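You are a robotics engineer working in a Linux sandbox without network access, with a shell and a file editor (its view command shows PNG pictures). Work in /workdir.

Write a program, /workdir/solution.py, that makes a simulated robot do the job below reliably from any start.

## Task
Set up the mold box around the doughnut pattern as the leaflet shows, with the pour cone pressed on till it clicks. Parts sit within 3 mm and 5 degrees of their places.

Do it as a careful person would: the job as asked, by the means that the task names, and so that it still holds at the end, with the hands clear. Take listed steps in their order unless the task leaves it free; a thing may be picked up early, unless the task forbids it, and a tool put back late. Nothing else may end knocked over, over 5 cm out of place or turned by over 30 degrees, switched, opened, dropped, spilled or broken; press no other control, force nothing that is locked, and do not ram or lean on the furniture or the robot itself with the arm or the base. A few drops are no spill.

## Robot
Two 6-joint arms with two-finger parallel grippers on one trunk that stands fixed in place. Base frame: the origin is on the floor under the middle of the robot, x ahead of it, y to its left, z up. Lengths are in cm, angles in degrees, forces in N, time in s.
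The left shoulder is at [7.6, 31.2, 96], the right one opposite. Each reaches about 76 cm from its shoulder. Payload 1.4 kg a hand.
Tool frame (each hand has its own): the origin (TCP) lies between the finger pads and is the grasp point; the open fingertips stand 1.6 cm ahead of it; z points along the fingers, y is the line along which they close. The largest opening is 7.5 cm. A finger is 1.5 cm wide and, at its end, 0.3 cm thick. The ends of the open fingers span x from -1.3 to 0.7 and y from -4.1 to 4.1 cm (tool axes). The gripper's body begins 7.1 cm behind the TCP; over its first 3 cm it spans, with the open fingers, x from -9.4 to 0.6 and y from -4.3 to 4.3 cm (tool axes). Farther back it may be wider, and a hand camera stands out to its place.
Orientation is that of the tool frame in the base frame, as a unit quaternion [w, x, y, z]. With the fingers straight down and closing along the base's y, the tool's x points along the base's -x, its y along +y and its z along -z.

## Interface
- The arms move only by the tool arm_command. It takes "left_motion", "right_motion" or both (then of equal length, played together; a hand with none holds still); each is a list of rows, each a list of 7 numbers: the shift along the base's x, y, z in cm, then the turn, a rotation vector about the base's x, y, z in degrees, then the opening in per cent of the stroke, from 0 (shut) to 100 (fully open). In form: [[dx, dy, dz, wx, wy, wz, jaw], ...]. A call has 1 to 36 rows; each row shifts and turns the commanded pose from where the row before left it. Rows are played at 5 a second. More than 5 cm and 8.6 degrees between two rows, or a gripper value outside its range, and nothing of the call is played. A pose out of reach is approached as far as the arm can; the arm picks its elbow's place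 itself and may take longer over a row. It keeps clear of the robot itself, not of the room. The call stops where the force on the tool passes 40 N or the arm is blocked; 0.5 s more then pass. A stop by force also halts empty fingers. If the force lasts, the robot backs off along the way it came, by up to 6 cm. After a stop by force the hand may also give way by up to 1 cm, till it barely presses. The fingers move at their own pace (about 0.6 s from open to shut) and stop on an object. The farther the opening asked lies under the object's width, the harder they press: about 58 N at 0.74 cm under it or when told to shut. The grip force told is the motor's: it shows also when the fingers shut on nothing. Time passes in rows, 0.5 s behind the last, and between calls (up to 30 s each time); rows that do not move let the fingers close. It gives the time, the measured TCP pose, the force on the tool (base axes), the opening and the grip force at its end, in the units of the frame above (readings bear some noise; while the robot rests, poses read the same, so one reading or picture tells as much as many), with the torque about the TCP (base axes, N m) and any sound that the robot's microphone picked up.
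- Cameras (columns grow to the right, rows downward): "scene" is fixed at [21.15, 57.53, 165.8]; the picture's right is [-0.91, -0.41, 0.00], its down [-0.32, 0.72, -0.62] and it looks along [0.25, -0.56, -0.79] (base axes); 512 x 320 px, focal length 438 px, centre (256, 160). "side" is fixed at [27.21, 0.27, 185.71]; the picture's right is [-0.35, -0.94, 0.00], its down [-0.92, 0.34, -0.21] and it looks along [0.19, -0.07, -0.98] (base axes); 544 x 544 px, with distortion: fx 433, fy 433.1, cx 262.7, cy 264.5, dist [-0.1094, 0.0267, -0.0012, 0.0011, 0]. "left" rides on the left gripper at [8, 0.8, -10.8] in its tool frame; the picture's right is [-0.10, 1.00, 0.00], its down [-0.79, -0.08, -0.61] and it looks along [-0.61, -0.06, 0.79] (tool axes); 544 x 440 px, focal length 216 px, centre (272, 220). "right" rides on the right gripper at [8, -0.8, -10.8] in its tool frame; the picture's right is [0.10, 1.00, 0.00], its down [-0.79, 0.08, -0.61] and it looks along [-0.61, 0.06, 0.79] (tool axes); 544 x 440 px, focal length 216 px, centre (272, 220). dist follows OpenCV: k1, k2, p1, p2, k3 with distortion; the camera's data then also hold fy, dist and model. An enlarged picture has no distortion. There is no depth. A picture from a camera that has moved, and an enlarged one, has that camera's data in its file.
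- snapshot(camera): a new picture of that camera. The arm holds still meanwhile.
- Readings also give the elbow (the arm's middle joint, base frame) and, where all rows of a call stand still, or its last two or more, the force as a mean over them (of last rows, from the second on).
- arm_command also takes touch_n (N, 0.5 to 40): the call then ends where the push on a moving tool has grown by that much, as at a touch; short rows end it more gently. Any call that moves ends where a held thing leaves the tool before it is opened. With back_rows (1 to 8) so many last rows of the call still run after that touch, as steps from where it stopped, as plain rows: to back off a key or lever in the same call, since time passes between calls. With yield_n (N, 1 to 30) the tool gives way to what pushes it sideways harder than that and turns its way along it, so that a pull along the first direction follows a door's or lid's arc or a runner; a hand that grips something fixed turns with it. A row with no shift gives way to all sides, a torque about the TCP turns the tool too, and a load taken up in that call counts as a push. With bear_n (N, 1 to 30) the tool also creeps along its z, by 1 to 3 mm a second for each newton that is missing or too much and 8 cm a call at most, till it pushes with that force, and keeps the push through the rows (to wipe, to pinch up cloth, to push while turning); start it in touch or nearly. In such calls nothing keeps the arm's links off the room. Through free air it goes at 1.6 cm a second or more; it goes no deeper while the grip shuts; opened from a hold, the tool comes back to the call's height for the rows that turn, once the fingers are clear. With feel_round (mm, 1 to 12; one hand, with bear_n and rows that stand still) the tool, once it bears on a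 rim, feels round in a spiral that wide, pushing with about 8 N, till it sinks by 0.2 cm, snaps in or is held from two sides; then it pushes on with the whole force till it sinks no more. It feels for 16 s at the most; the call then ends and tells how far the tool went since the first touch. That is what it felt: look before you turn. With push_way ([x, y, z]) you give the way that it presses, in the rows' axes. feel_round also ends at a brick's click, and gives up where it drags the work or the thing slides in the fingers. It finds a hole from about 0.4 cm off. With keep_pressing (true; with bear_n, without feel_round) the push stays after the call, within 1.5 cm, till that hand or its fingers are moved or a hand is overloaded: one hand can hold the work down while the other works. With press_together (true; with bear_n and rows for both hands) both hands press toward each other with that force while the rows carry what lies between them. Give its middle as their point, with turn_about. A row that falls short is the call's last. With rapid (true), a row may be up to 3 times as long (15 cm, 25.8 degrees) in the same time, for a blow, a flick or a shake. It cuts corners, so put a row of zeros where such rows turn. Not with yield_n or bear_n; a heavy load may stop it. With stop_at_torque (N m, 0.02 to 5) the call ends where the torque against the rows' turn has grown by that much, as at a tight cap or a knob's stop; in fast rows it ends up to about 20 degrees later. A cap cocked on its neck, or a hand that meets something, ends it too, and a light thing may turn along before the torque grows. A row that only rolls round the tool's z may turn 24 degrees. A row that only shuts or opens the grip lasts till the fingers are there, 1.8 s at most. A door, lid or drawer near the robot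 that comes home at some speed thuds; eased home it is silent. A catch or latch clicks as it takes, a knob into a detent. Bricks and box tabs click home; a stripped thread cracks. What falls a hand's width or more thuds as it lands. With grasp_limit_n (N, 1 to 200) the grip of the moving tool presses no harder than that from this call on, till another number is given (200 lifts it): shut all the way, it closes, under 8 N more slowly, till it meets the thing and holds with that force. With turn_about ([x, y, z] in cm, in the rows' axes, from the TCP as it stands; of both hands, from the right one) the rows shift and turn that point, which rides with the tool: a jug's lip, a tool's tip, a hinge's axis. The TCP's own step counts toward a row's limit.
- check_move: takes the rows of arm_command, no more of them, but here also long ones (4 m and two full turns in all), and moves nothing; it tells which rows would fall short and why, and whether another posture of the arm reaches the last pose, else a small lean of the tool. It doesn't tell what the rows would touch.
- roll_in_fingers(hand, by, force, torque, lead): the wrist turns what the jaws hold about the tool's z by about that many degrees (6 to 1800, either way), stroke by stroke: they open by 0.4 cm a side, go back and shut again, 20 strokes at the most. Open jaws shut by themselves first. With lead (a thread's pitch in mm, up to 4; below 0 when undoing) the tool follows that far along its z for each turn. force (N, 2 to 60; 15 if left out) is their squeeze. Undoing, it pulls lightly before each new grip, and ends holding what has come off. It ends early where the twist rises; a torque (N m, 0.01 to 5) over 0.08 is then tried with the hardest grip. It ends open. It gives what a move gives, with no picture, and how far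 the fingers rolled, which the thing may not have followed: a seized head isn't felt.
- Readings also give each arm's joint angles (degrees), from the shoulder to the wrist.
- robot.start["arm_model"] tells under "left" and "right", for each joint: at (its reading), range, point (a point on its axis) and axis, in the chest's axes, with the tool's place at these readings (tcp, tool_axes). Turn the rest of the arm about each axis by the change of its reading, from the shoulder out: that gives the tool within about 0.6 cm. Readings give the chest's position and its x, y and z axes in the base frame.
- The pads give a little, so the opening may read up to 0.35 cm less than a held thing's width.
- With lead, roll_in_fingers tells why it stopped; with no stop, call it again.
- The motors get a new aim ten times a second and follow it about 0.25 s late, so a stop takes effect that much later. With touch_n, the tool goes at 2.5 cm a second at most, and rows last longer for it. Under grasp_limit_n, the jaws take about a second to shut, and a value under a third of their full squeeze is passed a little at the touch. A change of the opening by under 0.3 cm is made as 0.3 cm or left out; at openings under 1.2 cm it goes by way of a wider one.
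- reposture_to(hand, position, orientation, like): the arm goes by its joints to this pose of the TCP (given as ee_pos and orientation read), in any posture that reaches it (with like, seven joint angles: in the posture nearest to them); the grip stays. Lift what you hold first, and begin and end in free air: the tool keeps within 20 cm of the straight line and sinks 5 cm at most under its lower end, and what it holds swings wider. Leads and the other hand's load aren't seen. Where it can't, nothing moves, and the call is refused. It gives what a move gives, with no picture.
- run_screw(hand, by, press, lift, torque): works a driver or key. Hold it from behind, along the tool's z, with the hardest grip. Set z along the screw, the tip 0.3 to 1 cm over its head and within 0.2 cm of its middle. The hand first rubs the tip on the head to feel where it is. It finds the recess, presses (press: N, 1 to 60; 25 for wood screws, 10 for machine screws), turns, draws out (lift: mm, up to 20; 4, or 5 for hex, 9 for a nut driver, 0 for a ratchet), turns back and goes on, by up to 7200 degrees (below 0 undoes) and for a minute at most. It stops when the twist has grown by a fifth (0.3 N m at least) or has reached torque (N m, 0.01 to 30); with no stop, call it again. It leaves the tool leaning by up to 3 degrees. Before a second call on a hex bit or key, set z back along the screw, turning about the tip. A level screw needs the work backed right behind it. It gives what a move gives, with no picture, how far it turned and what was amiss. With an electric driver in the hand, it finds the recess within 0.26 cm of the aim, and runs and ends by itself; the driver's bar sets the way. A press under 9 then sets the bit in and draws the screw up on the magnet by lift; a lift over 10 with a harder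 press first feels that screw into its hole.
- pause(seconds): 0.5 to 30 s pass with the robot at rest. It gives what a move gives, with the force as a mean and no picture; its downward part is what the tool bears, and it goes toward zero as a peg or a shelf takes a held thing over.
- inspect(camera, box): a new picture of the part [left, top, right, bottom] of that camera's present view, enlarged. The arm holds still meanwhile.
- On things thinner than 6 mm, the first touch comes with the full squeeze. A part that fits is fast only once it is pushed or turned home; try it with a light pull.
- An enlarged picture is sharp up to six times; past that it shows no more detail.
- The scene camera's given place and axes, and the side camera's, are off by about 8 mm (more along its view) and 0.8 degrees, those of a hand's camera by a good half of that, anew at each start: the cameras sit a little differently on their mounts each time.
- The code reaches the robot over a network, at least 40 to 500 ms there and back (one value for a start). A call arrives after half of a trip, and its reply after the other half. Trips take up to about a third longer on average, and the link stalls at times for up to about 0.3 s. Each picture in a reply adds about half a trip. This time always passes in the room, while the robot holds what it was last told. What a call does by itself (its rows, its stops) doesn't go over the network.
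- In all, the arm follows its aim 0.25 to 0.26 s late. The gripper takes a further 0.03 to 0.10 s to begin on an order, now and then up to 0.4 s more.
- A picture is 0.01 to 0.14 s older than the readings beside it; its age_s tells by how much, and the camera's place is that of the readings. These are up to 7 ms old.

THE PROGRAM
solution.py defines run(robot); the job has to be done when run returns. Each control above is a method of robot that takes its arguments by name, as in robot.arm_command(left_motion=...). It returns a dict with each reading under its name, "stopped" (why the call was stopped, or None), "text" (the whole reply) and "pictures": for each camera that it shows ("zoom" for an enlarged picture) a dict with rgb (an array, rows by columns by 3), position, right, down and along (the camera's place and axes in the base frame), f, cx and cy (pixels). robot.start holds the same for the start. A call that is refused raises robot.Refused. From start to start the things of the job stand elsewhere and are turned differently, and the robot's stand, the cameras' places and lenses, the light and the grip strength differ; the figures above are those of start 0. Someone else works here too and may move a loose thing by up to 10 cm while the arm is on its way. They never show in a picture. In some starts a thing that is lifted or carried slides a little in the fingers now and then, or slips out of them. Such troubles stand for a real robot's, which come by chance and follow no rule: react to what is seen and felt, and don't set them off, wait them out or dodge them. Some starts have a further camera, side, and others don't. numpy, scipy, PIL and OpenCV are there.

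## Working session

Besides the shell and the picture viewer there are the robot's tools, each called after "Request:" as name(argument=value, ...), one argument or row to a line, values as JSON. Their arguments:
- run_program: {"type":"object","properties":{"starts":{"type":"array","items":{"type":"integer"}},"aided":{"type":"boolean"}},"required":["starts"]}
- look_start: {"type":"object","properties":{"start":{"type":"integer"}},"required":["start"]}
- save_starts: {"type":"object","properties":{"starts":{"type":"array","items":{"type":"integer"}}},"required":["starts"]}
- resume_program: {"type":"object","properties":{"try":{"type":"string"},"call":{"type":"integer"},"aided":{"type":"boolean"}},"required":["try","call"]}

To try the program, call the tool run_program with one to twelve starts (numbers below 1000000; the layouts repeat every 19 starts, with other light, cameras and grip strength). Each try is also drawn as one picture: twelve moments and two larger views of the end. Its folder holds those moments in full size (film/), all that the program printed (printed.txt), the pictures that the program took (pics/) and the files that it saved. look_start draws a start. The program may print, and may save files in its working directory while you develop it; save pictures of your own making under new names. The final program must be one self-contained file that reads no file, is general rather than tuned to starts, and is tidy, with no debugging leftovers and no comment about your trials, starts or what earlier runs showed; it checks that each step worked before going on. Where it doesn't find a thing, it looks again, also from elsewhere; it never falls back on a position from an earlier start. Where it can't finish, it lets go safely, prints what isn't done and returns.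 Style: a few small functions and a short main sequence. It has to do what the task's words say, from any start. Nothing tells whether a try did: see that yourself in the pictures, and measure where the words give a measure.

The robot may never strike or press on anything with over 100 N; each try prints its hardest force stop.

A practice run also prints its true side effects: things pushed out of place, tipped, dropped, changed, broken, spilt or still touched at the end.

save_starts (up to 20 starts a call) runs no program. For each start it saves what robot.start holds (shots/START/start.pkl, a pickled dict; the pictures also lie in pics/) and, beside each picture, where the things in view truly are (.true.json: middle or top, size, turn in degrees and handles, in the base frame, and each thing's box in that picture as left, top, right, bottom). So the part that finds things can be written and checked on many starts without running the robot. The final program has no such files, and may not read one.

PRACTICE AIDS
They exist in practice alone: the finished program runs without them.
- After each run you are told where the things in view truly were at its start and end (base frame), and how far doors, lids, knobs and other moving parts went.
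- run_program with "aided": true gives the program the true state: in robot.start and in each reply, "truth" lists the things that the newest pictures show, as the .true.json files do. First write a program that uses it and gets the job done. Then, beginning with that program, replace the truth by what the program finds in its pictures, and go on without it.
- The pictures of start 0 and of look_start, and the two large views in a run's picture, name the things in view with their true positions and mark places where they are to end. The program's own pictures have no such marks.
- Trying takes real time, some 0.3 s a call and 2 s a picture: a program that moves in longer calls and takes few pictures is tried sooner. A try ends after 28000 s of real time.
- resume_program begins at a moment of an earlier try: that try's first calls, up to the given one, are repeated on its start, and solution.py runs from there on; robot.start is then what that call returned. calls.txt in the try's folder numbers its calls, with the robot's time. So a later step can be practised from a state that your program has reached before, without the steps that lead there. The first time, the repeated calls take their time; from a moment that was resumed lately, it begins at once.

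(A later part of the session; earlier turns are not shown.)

```bash
cd /workdir/dev; cat src/40_arm.py src/50_finding.py
```

```text
# ---------------------------------------------------------------- arms

LINKS = [(0 * Z, Z), (2 * X, Y), (26.4 * Z, Y), (25.2 * Z, Y), (7.39 * Z, X), (0 * Z, Z)]
TCP = np.array([4.43, 0, 16.62])
STRETCH = 51.4                                   # shoulder to wrist with the elbow almost straight
JOINT_RANGE = np.array([[-140, -85, 0, -72, -84, -115], [140, 115, 158, 100, 84, 115]])
JOINT_STIFFNESS = np.repeat([560, 28], 3)        # N cm per degree
STROKE = 7.5
TRUNK_FRONT = 9.3                                # how far ahead of the shoulders the hands must stay
HEADROOM = 12.5                                  # over the table, for crossing it


def chain(base, angles):
    """The frames of the six joints and of the tool."""
    frames = [pose(base)]
    for (offset, axis), angle in zip(LINKS, angles):
        frames.append(frames[-1] @ pose(offset, axis * angle))
    return frames[1:] + [frames[-1] @ pose(TCP)]


def joints(base, tool):
    """Joint angles for a tool pose, and the stretch that it asks for.

    A pose that is too far away is drawn in toward the shoulder, keeping height and orientation.
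    """
    wrist = apply(tool, -TCP) - base
    swing = np.degrees(np.arctan2(wrist[1], wrist[0]))
    axes = (pose(turn=-Z * swing) @ tool)[:3, :3]
    pitch, side, roll = Rotation.from_matrix(axes).as_euler("YXZ")
    out = np.hypot(*wrist[:2]) - 2 - 7.39 * np.sin(pitch)
    up = wrist[2] - 7.39 * np.cos(pitch)
    stretch = np.hypot(out, up)
    length = np.clip(stretch, 5, STRETCH)
    rise = np.arccos(np.clip(up / length, -1, 1))
    shoulder = rise - np.arccos((26.4 ** 2 + length ** 2 - 25.2 ** 2) / (2 * 26.4 * length))
    elbow = np.arccos((length ** 2 - 26.4 ** 2 - 25.2 ** 2) / (2 * 26.4 * 25.2))
    bend = pitch % (2 * np.pi) - shoulder - elbow
    return np.r_[swing, np.degrees([shoulder, elbow, bend, side, roll])], stretch


class Arm:
    """One arm with its camera. Poses are true ones, unless they are called readings or aims."""

    def __init__(self, robot, side):
        self.robot, self.side = robot, side
        self.base = np.r_[robot.start["arm_model"][side]["point"][0][:2], 0] \
            + robot.start["chest position"]
        self.errors = np.zeros(15)           # joint offsets, camera mount, shift of the base
        self.sightings = []                  # pairs of reading and true camera pose
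        self.tcp_seen = None                 # the TCP in camera axes, as the fingertips show it
        self.trim = np.eye(4)                # what the last look at the plate left unexplained
        self.sag = np.zeros(6)
        self.grey = None
        self.jaw = STROKE
        self.clicked = False
        self.held = None                     # the part in the fingers, with its pose in the tool's frame
        self.note(robot.start)
        self.aim = self.reading
        self.mount = inv(self.reading) @ camera_of(robot.start["pictures"][side])

    def note(self, reply):
        w, x, y, z = reply[self.side + "_orientation"]
        self.reading = pose(reply[self.side + "_ee_pos"],
                            Rotation.from_quat([x, y, z, w]).as_rotvec(degrees=True))
        self.gap = reply[self.side + "_finger_gap"]
        self.reply = reply

    def modelled(self, reading, errors):
        return chain(self.base + errors[12:], joints(self.base, reading)[0] + errors[:6])[-1]

    def lens(self, errors):
        return self.mount @ pose(errors[6:9], errors[9:12])

    @property
    def tool(self):
        return self.trim @ self.modelled(self.reading, self.errors)

    @property
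    def load(self):
        return [Thing(self.held.kind, self.tool @ self.held.pose)] if self.held else []

    def carrying(self, frame):
        """The tool pose that gives the held part this pose."""
        return frame @ inv(self.held.pose)

    def angles(self, tool):
        """The joint readings at which the tool truly has this pose, and the stretch."""
        angles, stretch = joints(self.base + self.errors[12:], inv(self.trim) @ tool)
        return angles - self.errors[:6], stretch

    def slack(self, tool):
        """How much farther the arm could stretch at this pose; negative if it is out of reach."""
        angles, stretch = self.angles(tool)
        spare = np.minimum(angles - JOINT_RANGE[0], JOINT_RANGE[1] - angles)[[0, 1, 3, 4, 5]]
        rear = apply(tool, REAR_POINTS)[:, 0].min() - self.base[0] - self.errors[12]
        return min(STRETCH - stretch, stretch - 14, spare.min() / 3, 2 * (rear - TRUNK_FRONT))

    def aim_for(self, tool, push=None, offset=0):
        """The command that brings the tool to a pose, where its load pushes with the given force."""
        angles = self.angles(tool)[0] + self.sag + offset
        if push is not None:
            *frames, end = chain(self.base, angles)
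            tip = apply(end, self.held.place if self.held else 0 * Z)
            torques = [np.cross(tip - frame[:3, 3], push) @ frame[:3, :3] @ axis
                       for frame, (_, axis) in zip(frames, LINKS)]
            angles = angles + torques / JOINT_STIFFNESS
        return chain(self.base, angles)[-1]

    def send(self, aims, pace=3.0, rest=1, **options):
        """Plays straight stretches through the aims, at pace cm a row."""
        rows = []
        for aim in aims:
            step = change(self.aim, aim)
            count = int(max(norm(step[:3]) / pace, norm(step[3:]) / min(7.5, 2 + 2 * pace))) + 1
            rows += [[*(step / count)]] * count
            self.aim = aim
        rows = [[*map(float, row), 100 * self.jaw / STROKE] for row in rows + [[0] * 6] * rest]
        for first in range(0, len(rows), 36):
            self.note(self.robot.arm_command(**{self.side + "_motion": rows[first:first + 36]},
                                             **options))
            text = self.reply["text"]
            self.clicked |= "snap" in text or "click" in text
            halted = self.reply["stopped"] or "out of reach" in text
            if halted:
                self.aim = self.reading
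            if self.held and ("left the tool" in text or self.gap < 0.4 * width(self.held)):
                kind, self.held = self.held.kind, None
                raise Trouble("the %s slipped out of the fingers" % kind)
            if halted:
                return False
        return True

    def move(self, *tools, pace=3.0):
        """Goes through the poses in straight lines, as far as they are within reach."""
        aims, here = [], self.tool
        for tool in tools:
            step = change(here, tool)
            count = int(max(norm(step[:3]) / pace, norm(step[3:]) / 7)) + 1
            aims += [self.aim_for(changed(here, step * (k + 1) / count)) for k in range(count)]
            here = tool
        return self.send(aims, pace * 1.3)

    def travel(self, tool):
        """Goes up, across by the joints and down, so that hand and load pass over everything."""
        points = np.vstack([hand_points(self.jaw)] + ([self.held.corners()] if self.held else []))

        def lifted(frame):
            return raised(frame, max(0, TABLE + HEADROOM - apply(frame, points)[:, 2].min()))

        self.sag = np.zeros(6)
        first, last = (self.angles(lifted(end))[0] for end in (self.tool, tool))
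        count = int(np.abs(last - first).max() / 12) + 2
        way = [lifted(self.trim @ chain(self.base + self.errors[12:], angles + self.errors[:6])[-1])
               for angles in np.linspace(first, last, count)]
        if not self.move(*way, tool):
            raise Trouble("the %s arm was stopped on its way" % self.side)

    def shiver(self, tools, size, fade=False, pushes=None):
        """Goes through the poses, one a row, shaking every joint so that friction can't hold it."""
        aims, pushes = [], [None] * len(tools) if pushes is None else pushes
        for k, (tool, push) in enumerate(zip(tools, pushes)):
            swing = size * (-1) ** k * (1 - (k + 1) / len(tools) if fade else 1)
            aims.append(self.aim_for(tool, push, swing * np.array([0.6, 0.6, 0.8, 1, 1, 1.5])))
        return self.send(aims + [self.aim_for(tools[-1], pushes[-1])], pace=4)

    def guide(self, *stages, size=0.3):
        """Leads the held part through stages of (rows, its pose, the force it pushes with)."""
        tools, pushes = [], []
        for (_, start, before), (rows, end, after) in zip(stages, stages[1:]):
            tools += [self.carrying(frame) for frame in between(start, end, rows)]
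            pushes += list(np.linspace(before, after, rows + 1)[1:])
        return self.shiver(tools, size, pushes=pushes)

    def settle(self, tool, within=0.08):
        """Comes to rest at a pose in free air, learning how far the joints sag below their aims."""
        for _ in range(3):
            self.shiver([tool] * 12, 0.7, fade=True)
            self.sag += 0.8 * np.clip(self.angles(tool)[0] - self.angles(self.tool)[0], -0.6, 0.6)
            if norm(change(self.tool, tool)[:3]) < within:
                break

    def grip(self, opening, force=200):
        self.jaw = opening
        self.send([], rest=2, grasp_limit_n=force)

    def look(self):
        data = self.robot.snapshot(camera=self.side)["pictures"][self.side]
        self.reading = camera_of(data) @ inv(self.mount)
        return self.picture(data, self.reading)

    def picture(self, data, reading):
        tool = self.trim @ self.modelled(reading, self.errors)
        grey = self.grey if self.grey is not None else np.median(data["rgb"][:190], axis=(0, 1))
        return Picture(data, tool @ self.lens(self.errors), grey, gripper(tool, self.gap))

    def zoom(self, picture, points, margin=12):
        """An enlarged picture of the part of this look's picture that holds the points."""
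        pixels = np.clip(picture.project(points), 0, picture.size)
        low, high = pixels.min(0) - margin, pixels.max(0) + margin
        half = picture.size / 2 * np.clip(((high - low) / picture.size).max(), 0.2, 0.9)
        middle = np.clip((low + high) / 2, half, picture.size - half)
        area = [int(v) for v in np.r_[middle - half, middle + half]]
        data = self.robot.inspect(camera=self.side, box=area)["pictures"]["zoom"]
        return Picture(data, picture.camera, self.grey, picture.hand)

    def fingers(self):
        return gripper(self.tool, self.gap)

    def see_fingertips(self, picture):
        tips, roots = ([Solid(solid.corners + Y * side * self.gap / 2) for side in (1, -1)
                        for solid in finger(side)[part]] for part in (slice(2), slice(2, 4)))
        tips, roots = Thing("fingertips", self.tool, tips), Thing("palm", self.tool, roots)
        tips = fit(self.zoom(picture, tips.corners(), 20), tips, [0.4] * 6, [roots], span=24)
        if tips.support > 0.35:
            self.tcp_seen = apply(inv(picture.camera), tips.place)

    def calibrate(self):
        """Fits joint offsets, camera mount and base shift to the plate's and the fingertips' looks."""
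        likely = np.r_[5, [2.5] * 5, [0.35] * 3, [0.4] * 3, 2.5, 2.5, 1.2]

        def misfit(errors):
            gaps = [change(self.modelled(reading, errors), camera @ inv(self.lens(errors)))
                    / np.repeat([0.12, 0.25], 3) for reading, camera in self.sightings]
            if self.tcp_seen is not None:
                gaps.append((inv(self.lens(errors))[:3, 3] - self.tcp_seen) / 0.05)
            return np.concatenate(gaps + [errors / likely])

        self.errors = least_squares(misfit, self.errors, method="lm", ftol=1e-4).x
        self.trim = np.eye(4)

# ---------------------------------------------------------------- finding things

CELL = 0.25
GRID = np.stack(np.meshgrid(np.arange(22, 92, CELL), np.arange(-55, 55, CELL), indexing="ij"), -1)


def covered(picture, things):
    """A mask of the picture's margin and of the pixels that these things or the hand take up."""
    mask = np.pad(np.zeros(picture.size[::-1] - 2, np.float32), 1, constant_values=1)
    for thing in [*things, *picture.hand]:
        for solid in thing.shape:
            corners = np.clip(picture.project(apply(thing.pose, solid.corners)), -9e3, 9e3)
            cv2.fillConvexPoly(mask, cv2.convexHull(corners.astype(np.int32)), 1)
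    return cv2.dilate(mask, np.ones((7, 7)))


def plan_view(picture, image, height):
    """An image of the picture laid onto the level at this height over the table."""
    return sample(image, picture.project(np.dstack([GRID, np.full(GRID.shape[:2], TABLE + height)])))


def peaks(score, count, apart):
    """The highest cells of a plan view, as (score, x, y), at least so many cm apart."""
    score, found = score.copy(), []
    for _ in range(count):
        cell = np.unravel_index(np.argmax(score), score.shape)
        found.append((score[cell], *GRID[cell]))
        score[norm(GRID - GRID[cell], axis=2) < apart] = -np.inf
    return found


def plate_guesses(picture):
    """Plate poses whose rim and sockets line up with the directions of the picture's edges."""
    view = cv2.GaussianBlur(plan_view(picture, picture.rgb, PLATE_TOP), (0, 0), 0.7)
    seen = plan_view(picture, covered(picture, []), PLATE_TOP) < 0.1
    slope = cv2.Sobel(view, -1, 0, 1) + 1j * cv2.Sobel(view, -1, 1, 0)
    field = (slope ** 2).sum(2) / ((np.abs(slope) ** 2).sum(2) + 0.06) * seen
    field = [cv2.GaussianBlur(np.float32(part), (0, 0), 1.5) for part in (field.real, field.imag)]
    sides = [(solid.corners[:, :2].mean(0), np.ptp(solid.corners[:, 0]) / 2)
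             for solid in SHAPES["plate"]]
    rim = np.array([(complex(*middle) + normal * half * (1 + 1j * t), normal)
                    for middle, half in sides for normal in (1, 1j, -1, -1j)
                    for t in np.linspace(-0.9, 0.9, 30 if half > 2 else 5)])
    guesses = []
    for yaw, scale in itertools.product(range(-45, 45, 5), (0.92, 1, 1.08)):
        places, normals = (rim * np.exp(1j * np.radians(yaw))).T
        cells = np.rint(np.c_[places.real, places.imag] * scale / CELL).astype(int) + 54
        kernel = np.zeros((109, 109), complex)
        np.add.at(kernel, tuple(cells.T), normals ** 2)
        score = cv2.filter2D(field[0], -1, kernel.real) + cv2.filter2D(field[1], -1, kernel.imag)
        value, x, y = peaks(score, 1, 0)[0]
        guesses.append((value, x, y, yaw, scale))
    poses = []
    for _, x, y, yaw, scale in sorted(guesses, reverse=True)[:5]:
        place = picture.eye + (np.array([x, y, TABLE + PLATE_TOP]) - picture.eye) / scale
        poses.append(pose(place, Z * yaw))
    return poses


def find_plate(picture, plate, parts):
    """The plate with these parts on it, wherever in the picture it is now, or None."""
    fits = []
    for guess in [plate.pose] + plate_guesses(picture):
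        guess = guess @ pose(turn=Z * 90 * round((yaw_of(plate.pose) - yaw_of(guess)) / 90))
        fits.append(fit(picture, Thing("plate", guess), [1, 1, 1.5, 4, 4, 4], picture.hand,
                        riders=[part.moved(guess @ inv(plate.pose)) for part in parts]))
    best = max(fits, key=lambda found: found.count * found.support)
    return best if best.support > (0.7 if parts else 0.85) and best.count > 70 else None


def table_grey(picture, plate):
    angles = np.radians(np.arange(0, 360, 3))
    ring = [(r * np.cos(a), r * np.sin(a), -PLATE_TOP) for r in (12.5, 15) for a in angles]
    pixels = picture.project(apply(plate.pose, ring))
    return np.median(sample(picture.data["rgb"], pixels[picture.contains(pixels)]), 0)


def agreement(pictures, measure, heights, known=()):
    """Plan view of how well all pictures, at all these heights, bear out a measure of colour."""
    total = 0
    for picture in pictures:
        seen = 1 - covered(picture, known)
        image = np.float32(np.dstack([measure(picture.rgb) * seen, seen]))
        total = total + sum(plan_view(picture, image, height) for height in heights)
    return total[..., 0] / (total[..., 1] + 0.3 * len(heights))


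def blobs(pictures, colour, heights, size, known, count):
    """The places in plan where patches of a colour, of about this radius, stand out most."""
    score = agreement(pictures, lambda rgb: likeness(colour, rgb), heights, known)
    score = (cv2.GaussianBlur(score, (0, 0), size / CELL)
             - cv2.GaussianBlur(score, (0, 0), (2 * size + 1.5) / CELL))
    return [(x, y) for value, x, y in peaks(score, count, 2.5 * size + 1) if value > 0.04]


def showing(pictures, thing, others):
    """The pictures that show most of a thing, the best first."""
    points = apply(thing.pose, surface(thing.shape, thing.radius / 6))

    def share(picture):
        seen = picture.contains(picture.project(points))
        for other in others + picture.hand:
            seen &= ~other.blocks(picture.eye, points)
        return seen.mean()

    rated = [(share(picture), norm(picture.eye - thing.place), picture) for picture in pictures]
    return [picture for seen, _, picture in sorted(rated, key=lambda r: r[1] / (r[0] + 0.01) ** 4)
            if seen > 0.4]


def slid(thing, seen):
    """The thing, shifted along the table and turned about the vertical to where it was seen."""
    step = change(pose(thing.middle), seen.pose @ inv(thing.pose) @ pose(thing.middle))
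    return thing.moved(changed(pose(thing.middle), step * [1, 1, 0, 0, 0, 1]) @ pose(-thing.middle))


def confirm(guess, pictures, known, doubt=0.7, yaws=(0,)):
    """How well several pictures bear a guess out (0 to 1), and the thing as they show it."""
    fits = []
    for picture in showing(pictures, guess, known)[:4]:
        span = np.clip(2.5 * doubt * picture.focal / norm(guess.place - picture.eye), 5, 48)
        tries = [fit(picture, Thing(guess.kind, guess.pose @ pose(turn=Z * yaw), guess.shape),
                     [doubt, doubt, 0.2, 0.5, 0.5, 8], known + picture.hand, span, pose(guess.middle))
                 for yaw in yaws]
        fits.append(max(tries, key=lambda found: found.support))
    if len(fits) < 2:
        return 0, guess
    merits = [np.mean([other.support * ramp(norm(other.middle - found.middle), 2, 0.7)
                       for other in fits]) + 0.01 * found.support for found in fits]
    return max(merits), slid(guess, fits[np.argmax(merits)])


def hunt(kind, x, y, pictures, known):
    """A part near a place that may lie any way: the pose that covers its colour in all pictures."""
    pictures = showing(pictures, Thing(kind, pose([x, y, TABLE])), [])[:10]
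    images = [cv2.GaussianBlur(np.float32(np.where(covered(picture, known), 0.4,
                                                   likeness(kind, picture.rgb))), (0, 0), 1.2)
              for picture in pictures]
    points = surface(SHAPES[kind], HEIGHT[kind] / 5) - Z * HEIGHT[kind] / 2
    points = points[norm(points[:, :2], axis=1) > 1.6] if kind == "doughnut" else points
    random, count = np.random.default_rng(0), 1200
    places, turns = np.array([[x, y, TABLE + 2]]), np.eye(3)[None]
    for width in 1.6 * 0.72 ** np.arange(12):
        pick = np.arange(count) % len(places)
        steps = width * random.normal(size=(count, 6)) * random.uniform(size=(count, 1))
        places = places[pick] + 1.5 * steps[:, :3]
        turns = Rotation.from_rotvec(steps[:, 3:]).as_matrix() @ turns[pick]
        clouds = points @ turns.transpose(0, 2, 1)
        places[:, 2] = np.maximum(places[:, 2], TABLE - clouds[..., 2].min(1))
        score = sum((sample(image, picture.project(places[:, None] + clouds)).mean(1)
                     for picture, image in zip(pictures, images)), np.zeros(count))
        best = np.argsort(-score)[:30]
        places, turns = places[best], turns[best]
    turn = Rotation.from_matrix(turns[0]).as_rotvec(degrees=True)
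    return Thing(kind, pose(places[0], turn) @ pose(-Z * HEIGHT[kind] / 2))


def rested(part, level):
    """The part with its stablest face flat on a level over the table, if it nearly lies so."""
    faces = Solid(part.corners() - part.middle).planes
    faces = faces[faces[:, 2] < -0.95]
    if len(faces):
        *normal, depth = faces[np.argmax(faces[:, 3])]
        height = TABLE + level - depth
        if abs(part.middle[2] - height) < 0.55:
            turn = Rotation.align_vectors([-Z], [normal])[0].as_rotvec(degrees=True)
            return part.moved(pose([*part.middle[:2], height], turn) @ pose(-part.middle))
    return part


def oriented(doughnut, pictures, known):
    """The doughnut, turned over if need be so that its own z points to the side with the icing."""
    angles = np.radians(np.arange(0, 360, 15))
    crest = apply(doughnut.pose, [(1.9 * np.cos(a), 1.9 * np.sin(a), 0.9) for a in angles]) + 0.8 * Z
    iced = np.mean([likeness("icing", sample(picture.rgb, picture.project(crest)))
                    for picture in showing(pictures, doughnut, known)[:4]]) > 0.25
    flip = pose(Z * HEIGHT["doughnut"], Y * 180)
    return doughnut if iced == (tilt_of(doughnut.pose) < 90) else Thing("doughnut", doughnut.pose @ flip)


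def detect_clutter(pictures, known):
    """Low coloured things other than the known ones, as columns."""
    score = agreement(pictures, lambda rgb: ramp(np.ptp(rgb, axis=-1) / rgb.max(-1).clip(0.5),
                                                 0.15, 0.3), (1, 2.8))
    places = GRID[::5, ::5][score[::5, ::5] > 0.85]
    for thing in known:
        places = places[thing.distance(np.c_[places, np.full(len(places), TABLE + 1)]) > 1.2]
    return [Thing("clutter", pose([x, y, TABLE])) for x, y in places
            if any(norm(thing.place[:2] - (x, y)) < 16 for thing in known)]
```

```bash
cd /workdir/dev; cat src/60_planning.py src/70_bench.py
```

```text
# ---------------------------------------------------------------- ways into the seats

Plan = namedtuple("Plan", "cost arm grip start goal stages last")
STRAIGHT = [(0, [], np.eye(4))]                  # the way to a place in the open
RACK_SLOTS = [pose([0, RACK_PITCH * k, RACK_FLOOR]) for k in (-1.5, -0.5, 0.5, 1.5)]


def seats(kind):
    """Where parts of a kind belong, in the plate's frame."""
    if kind == "post":
        return [pose([SOCKET_OFFSET * i, SOCKET_OFFSET * j, -SOCKET_DEPTH]) for i, j in CORNERS]
    if kind == "panel":
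        return [pose(turn=Z * angle) @ pose(Y * SOCKET_OFFSET) for angle in (0, 90, 180, 270)]
    return [pose(Z * (PIN_SHOULDER if kind == "cone" else 0))]


def corner_first(i, j):
    """Stages that dip one corner of a post into its socket, slide it home and right the post."""
    def leaning(lean, inset, depth):
        corner = np.array([i, j, 0])
        return pose(corner * (1.03 - inset) + Z * (SOCKET_DEPTH - depth),
                    np.cross(Z, corner) * lean) @ pose(-corner)

    down = 5 if i > 0 else 1.5
    return [(0, leaning(11, 0.35, -0.7), (0, 0, 0)),
            (6, leaning(11, 0.35, 0.4), (0, 0, -1.5)),
            (6, leaning(11, 0.3, 0.45), (0, 2.5 * j, -2)),
            (6, leaning(11, 0, 0.5), (2 * i, 2 * j, -down)),
            (12, leaning(0, 0, 0.6), (2 * i, 2 * j, -0.9 * down))]


def edge_first(side, rest):
    """Stages that rub one lower edge of a panel into the slots, then right it to a lean of rest."""
    def leaning(lean, inset, depth):
        return pose([0, side * (0.31 - inset), HEIGHT["panel"] - depth],
                    -X * side * lean) @ pose(-Y * side * PANEL_THICKNESS / 2)

    return [(0, leaning(17, 0.4, -0.6), (0, 0, 0)),
            (5, leaning(17, 0.4, 0.1), (0, 0, -0.3)),
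            (5, leaning(17, 0.4, 0.2), (0, 0, -2.2)),
            (12, leaning(17, 0, 0.2), (0, 1.2 * side, -2.8)),
            (8, leaning(17, 0.4, 0.2), (0, -0.6 * side, -3)),
            (12, leaning(17, 0, 0.3), (0, 1.4 * side, -3.2)),
            (14, leaning(rest, 0.06, 0.55), (0, 0.4 * side, -3.5))]


def entries(kind):
    """Ways into a seat: (cost, stages of rows, pose in the seat's frame and push, pose to let go at).

    A panel whose slots are almost out of reach is let go while it still leans toward the hand.
    """
    if kind == "post":
        return [(0 if i > 0 else 4, corner_first(i, j), np.eye(4)) for i, j in CORNERS]
    if kind == "panel":
        return [(0, edge_first(side, 0), np.eye(4)) for side in (1, -1)] + [
            (1 + rest / 3, edge_first(side, rest), edge_first(side, rest)[-1][1] @ pose(-Z * 5 / rest))
            for side in (1, -1) for rest in (4, 8, 12)]
    return [(0, [(0, pose(Z * (3.2 if kind == "doughnut" else 1.4)), (0, 0, 0)),
                 (12, pose(Z * 0.4), (0, 0, 0))], np.eye(4))]


# ---------------------------------------------------------------- planning grasps

def clearance(points, obstacles):
    points = points[points[:, 2] < max(points[:, 2].min() + 0.1, TABLE + 10)]
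    gaps = [points[:, 2].min() - TABLE, 2]
    for thing in obstacles:
        near = points[norm(points[:, :2] - thing.middle[:2], axis=1) < thing.radius + 2]
        if len(near):
            gaps.append(thing.distance(near).min())
    return min(gaps)


def grip_at(point, tilt, bite):
    """A tool pose whose fingers hold a point that lies bite cm ahead of the TCP."""
    return tool_pose(point, 0, tilt) @ pose(-Z * bite)


def grips(kind, rough=False):
    """Ways to hold a part: (cost, tool pose in the part's frame).

    Those with an added cost are for a part that lies on its side. Rough ones only serve to shift it.
    """
    height, bite, best = {"doughnut": (1.0, 1.15, 20), "cone": (2.9, 0.6, 20),
                          "post": (5.2, 0.0, 50), "panel": (4.4, 0.0, 25)}[kind]
    ways = [(abs(tilt - best) / 30 + abs(along) / 4, grip_at([along, 0, height], tilt, bite))
            for tilt in range(10, 75, 5)
            for along in ((-3.6, -2.4, -1.2, 0, 1.2) if kind == "panel" else (0,))]
    if kind == "post":
        ways += [(1, grip_at(Z * height, tilt, 1.0)) for tilt in range(55, 75, 5) for height in (5.2, 5.8)]
    if kind == "post" and rough:
        ways += [(1, grip_at(Z * 3.5, tilt, 1.0)) for tilt in (90, 100, 110, 120, 128, 135)]
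        ways += [(2, pose(turn=Z * yaw) @ grip_at(Z * 5.2, tilt, 0.6))
                 for tilt in range(40, 70, 5) for yaw in (30, 45, 60)]
    if kind == "cone" and rough:
        ways += [(1, grip_at(Z * height, tilt, 0.7)) for tilt in range(50, 320, 10)
                 for height in (0.7, 2.9)]
        ways += [(2, pose(Z * 1.8, X * 90) @ grip_at(0 * Z, 0, 0.7))]
    if kind == "panel":
        ways += [(2 + abs(tilt) / 20, pose([along, 0, HEIGHT[kind] / 2], X * roll)
                  @ grip_at(0 * Z, tilt, 1.2 + 0.01 * abs(tilt)))
                 for tilt in range(-30, 40, 10) for along in (-2, 0, 2) for roll in (90, -90)]
    return ways


def turned(kind, frame, flips):
    """The poses of a part that can't be told apart from this one."""
    step = {"post": 90, "panel": 180}.get(kind, 15)
    frames = [frame]
    if flips and kind in ("post", "panel"):
        frames.append(frame @ pose(Z * HEIGHT[kind], Y * 180))
    return [each @ pose(turn=Z * angle) for each in frames for angle in range(0, 360, step)]


def strain(arm, tools, opening, obstacles):
    """How awkward it is for the arm to take all these poses; infinite if it can't."""
    if tools[0][2, 2] > 0.3 or arm.slack(tools[0]) < 0.2:
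        return np.inf
    slack = min(arm.slack(tool) for tool in tools + [backed(tools[-1], 2)])
    if slack < 0.2:
        return np.inf
    room = min(clearance(apply(tool, hand_points(opening)), obstacles) for tool in tools)
    twist = np.abs(arm.angles(tools[0])[0][4:]).sum() / 200
    return twist + 2.5 * ramp(slack, 3, 0) ** 2 + 3 * ramp(room, 1.3, 0) ** 2 if room > 0.1 else np.inf


def stances(holds, kind, frame, ways, obstacles, skews=(0,)):
    """For each hold (arm, cost, grip), the best (cost, part's pose, stages, last pose) at a place.

    With skews, the fingers may come at an angle and turn the part straight as they shut.
    """
    table, middle = [], Thing(kind, frame).middle
    frames = [(abs(skew) / 12, each) for skew in skews
              for each in turned(kind, pose(middle, Z * skew) @ pose(-middle) @ frame, ways is STRAIGHT)]
    for arm, cost, grip in holds:
        opening = width(Thing(kind, inv(grip))) + (1.8 if ways is STRAIGHT else 1)
        rated = []
        for (skew, seat), (extra, stages, last) in itertools.product(frames, ways):
            tools = [seat @ each @ grip for each in [last] + [stage[1] for stage in stages[1::-1]]]
            effort = strain(arm, tools, opening + skew, obstacles)
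            rated.append((cost / 2 + skew + extra + effort, seat, stages, last))
        table.append(min(rated, key=lambda stance: stance[0]))
    return table


def best_transfer(holds, takings, settings):
    """The cheapest plan from the tables of stances at its two ends."""
    return min((Plan(taking[0] + setting[0], arm, grip, taking[1], *setting[1:])
                for (arm, _, grip), taking, setting in zip(holds, takings, settings)),
               key=lambda plan: plan.cost)


# ---------------------------------------------------------------- the bench

VIEWS = [([40, 8, 99], -5, 18), ([44, 6, 97], -25, 28), ([46, 16, 97], -70, 25),
         ([43, 24, 101], 0, 30), ([40, 36, 102], -20, 12), ([35, 24, 101], 0, 3)]
DETOURS = [((0, 0, 0), 0), ((0, 0, 0), 0), ((7, 2, -3), -12), ((-3, -4, 0), 12)]
PARKING = ([29, 41, 101], -55, 15)
LOOKS = {"doughnut": ("icing", (1.4,), 1.5, 0.55),       # colour, the heights at which it shows on a
         "cone": ("cone", (2, 3.4), 0.7, 0.77),          # standing part, radius, and the merit that
         "post": ("post", (0.5, 3.5, 6.5), 0.4, 0.55),   # sets the part apart from other things
         "panel": ("panel", (), 1.5, 0.5)}


def mirrored(arm, view):
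    """A view, given for the left arm, as a tool pose of either arm."""
    (x, y, z), heading, tilt = view
    side = np.sign(arm.base[1])
    return tool_pose([x, y * side, z], heading * side, tilt)


class Bench:
    """What is known of the things on the table. The plate, as last surveyed, fixes the frame."""

    def __init__(self, robot):
        self.arms = [Arm(robot, side) for side in ("left", "right")]
        self.surveys = 0
        self.plate = Thing("plate", pose(Z * TABLE))
        self.rack = Thing("rack", pose(Z * TABLE))
        self.loose = [Thing("panel", self.rack.pose @ slot) for slot in RACK_SLOTS]   # parts to be set
        self.mounted = []                    # parts in their seats
        self.clutter = []                    # other things to keep clear of
        self.vacated = []                    # places on the table that parts were taken from
        self.tried = []                      # arms and grips that have not brought this step home

    def things(self, but=None):
        everything = [Thing("pin", self.plate.pose), self.rack, *self.mounted, *self.loose, *self.clutter]
        return [thing for thing in everything if thing is not but]

    def obstacles(self, but=None):
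        return self.things(but) + [Thing("slab", self.plate.pose)]

    def screens(self, but=None):
        """The things that may hide others in a picture."""
        return [thing for thing in self.things(but) if thing.kind != "clutter"]

    def free_seats(self, kind):
        """The seats of a kind that are still empty, farthest first."""
        free = [seat for seat in self.plate.pose @ seats(kind) if not any(
            part.kind == kind and norm(part.place - seat[:3, 3]) < 1 for part in self.mounted)]
        return sorted(free, key=lambda seat: -seat[0, 3])

    def park(self, arm):
        if norm(change(arm.tool, mirrored(arm, PARKING))) > 8:
            arm.trim = np.eye(4)
            arm.travel(mirrored(arm, PARKING))

    def partner(self, arm):
        return self.arms[self.arms[0] is arm]

    def sight(self, arm, picture):
        """Uses a picture from afar to calibrate the arm against the plate."""
        shift = None
        if arm.sightings:
            shift = self.locate(picture, [0.5] * 3 + [1.5] * 3, 12, picture.camera)
        elif seen := find_plate(picture, self.plate, self.mounted):
            arm.grey = table_grey(picture, seen)
            arm.see_fingertips(picture)
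            if not self.partner(arm).sightings:
                flat = pose([*seen.place[:2], TABLE + PLATE_TOP], Z * yaw_of(seen.pose))
                self.plate, *self.mounted = (thing.moved(flat @ inv(self.plate.pose))
                                             for thing in [self.plate, *self.mounted])
            shift = self.plate.pose @ inv(seen.pose)
        if shift is not None:
            arm.sightings.append((arm.reading, shift @ picture.camera))
            arm.calibrate()

    def views(self, arm):
        """Poses to look from: high over the table, then, once the plate is known, low before it.

        The high ones differ from survey to survey, so that nothing stays hidden.
        """
        shift, turn = DETOURS[self.surveys % len(DETOURS)]
        for place, heading, tilt in VIEWS:
            view = mirrored(arm, (np.add(place, shift), heading + turn, tilt))
            yield view if arm.slack(view) > 0 else mirrored(arm, (place, heading, tilt))
        if arm.sightings:
            way = self.plate.place - arm.base
            for swing, tilt in ((-30, 40), (30, 25)):
                view = tool_pose(self.plate.place - 5 * way / norm(way) + 12 * Z,
                                 np.degrees(np.arctan2(way[1], way[0])) + swing, tilt)
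                if arm.slack(view) > 0:
                    yield view

    def survey(self):
        """Looks the table over with both hands and finds the parts that are still to be set."""
        pictures = []
        for arm in self.arms:
            arm.trim, arm.sightings = np.eye(4), []
        for arm in self.arms:
            self.park(self.partner(arm))
            arm.jaw, looks = STROKE, []
            for view in self.views(arm):
                arm.travel(view)
                arm.settle(view)
                picture = arm.look()
                looks.append((picture.data, arm.reading))
                self.sight(arm, picture)
            pictures += [arm.picture(*look) for look in looks]
        self.surveys += 1
        if min(len(arm.sightings) for arm in self.arms) < 3:
            raise Trouble("the base plate was not found")
        racked = [part for part in self.loose if part.kind == "panel" and tilt_of(part.pose) < 1]
        self.loose, self.clutter = [], []
        if racked:
            self.find_rack(pictures, racked)
        for kind in HEIGHT:
            self.find_parts(pictures, kind)
        self.clutter = detect_clutter(pictures, self.obstacles())

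    def find_rack(self, pictures, panels):
        """Finds the rack by the row of panels that it should still hold."""
        row = pose(np.mean([panel.place for panel in panels], 0), Z * yaw_of(self.rack.pose))
        shape = [Solid(apply(inv(row), panel.corners())) for panel in panels]
        known = [thing for thing in self.screens() if thing is not self.rack]
        rated = [confirm(Thing("panels", pose([x, y, row[2, 3]], Z * yaw_of(row)), shape),
                         pictures, known, 1.25, range(-80, 90, 20))
                 for x, y in blobs(pictures, "panel", (3, 5.5), 3, known, 5)]
        rated = [confirm(Thing("panels", found.pose @ pose(Y * RACK_PITCH * k), shape), pictures, known, 0.5)
                 for _, found in sorted(rated, key=lambda pair: -pair[0])[:2] for k in (-1, 0, 1)]
        merit, found = max(rated, key=lambda pair: pair[0], default=(0, None))
        if merit > 0.45:
            self.rack = self.rack.moved(found.pose @ inv(row))
            self.loose += [panel.moved(found.pose @ inv(row)) for panel in panels]

    def find_parts(self, pictures, kind):
        """Finds the parts of a kind that are not accounted for, standing or fallen."""
        missing = len(self.free_seats(kind)) - sum(part.kind == kind for part in self.loose)
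        if missing <= 0:
            return
        colour, heights, size, enough = LOOKS[kind]
        known, rated = self.screens(), []
        if kind != "panel":
            rated += [confirm(Thing(kind, pose([x, y, TABLE])), pictures, known, 0.5 + size / 4,
                              (0, 30, 60) if kind == "post" else (0,))
                      for x, y in blobs(pictures, colour, heights, size, known, 3 * missing + 2)]
        if sum(merit > 0.75 for merit, _ in rated) < missing or kind == "cone":
            rated += [confirm(Thing(kind, raised(seat, lift)), pictures, known, 0.3)
                      for seat in self.free_seats(kind)
                      for lift in (np.arange(0, 5.5, 0.7) if kind == "panel" else (0,))]
            for height in (1, 3.2):
                guesses = [hunt(kind, x, y, pictures, known) for x, y
                           in blobs(pictures, kind, (height,), size + 0.4, known, missing + 3)]
                rated += [confirm(rested(guess, self.level(guess)), pictures, known)
                          for guess in guesses]
        for merit, part in sorted(rated, key=lambda pair: -pair[0]):
            taken = [other for other in self.loose + self.mounted if other.kind == kind]
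            if merit > enough and missing and all(other.distance(part.middle) > 0.6 for other in taken):
                part = oriented(part, pictures, known) if kind == "doughnut" else part
                homes = [Thing(kind, seat) for seat in self.free_seats(kind) if kind != "cone"]
                homes = [home for home in homes if norm(home.middle - part.middle) < 0.5
                         and part.pose[2, 2] > 0.98]
                self.mounted += homes
                self.loose += [] if homes else [part]
                missing -= 1

    def level(self, part):
        """The height over the table of what a part most likely rests on."""
        below = [*part.middle[:2], TABLE + 0.5]
        if self.rack.distance(below) < 0:
            return RACK_FLOOR if part.kind == "panel" and abs(part.pose[2, 2]) > 0.9 else RACK_TOP
        return PLATE_TOP * (Thing("slab", self.plate.pose).distance(below) < 0)

    def locate(self, picture, spread, span, pivot):
        """How the camera's believed pose must move for the plate and its parts to fit the picture."""
        riders = [part for part in self.mounted if part.kind != "doughnut"]
        hiding = [thing for thing in self.screens() if thing not in riders] + picture.hand \
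            + [part for arm in self.arms for part in arm.load]
        seen = fit(picture, self.plate, spread, hiding, span, pivot, riders)
        if seen.support > (0.7 if riders else 0.8) and seen.count > 50:
            return self.plate.pose @ inv(seen.pose)
        return None

    def align(self, arm, picture, doubt=0.3):
        """Uses a picture from near the plate to trim the arm's idea of where its hand is."""
        span = max(8, 4 * doubt * picture.focal / norm(picture.eye - self.plate.place))
        shift = self.locate(picture, [doubt] * 3 + [2.5 * doubt] * 3, span, arm.tool)
        if shift is not None:
            arm.trim, picture.camera = shift @ arm.trim, shift @ picture.camera
            picture.hand = arm.fingers()
        return shift is not None
```

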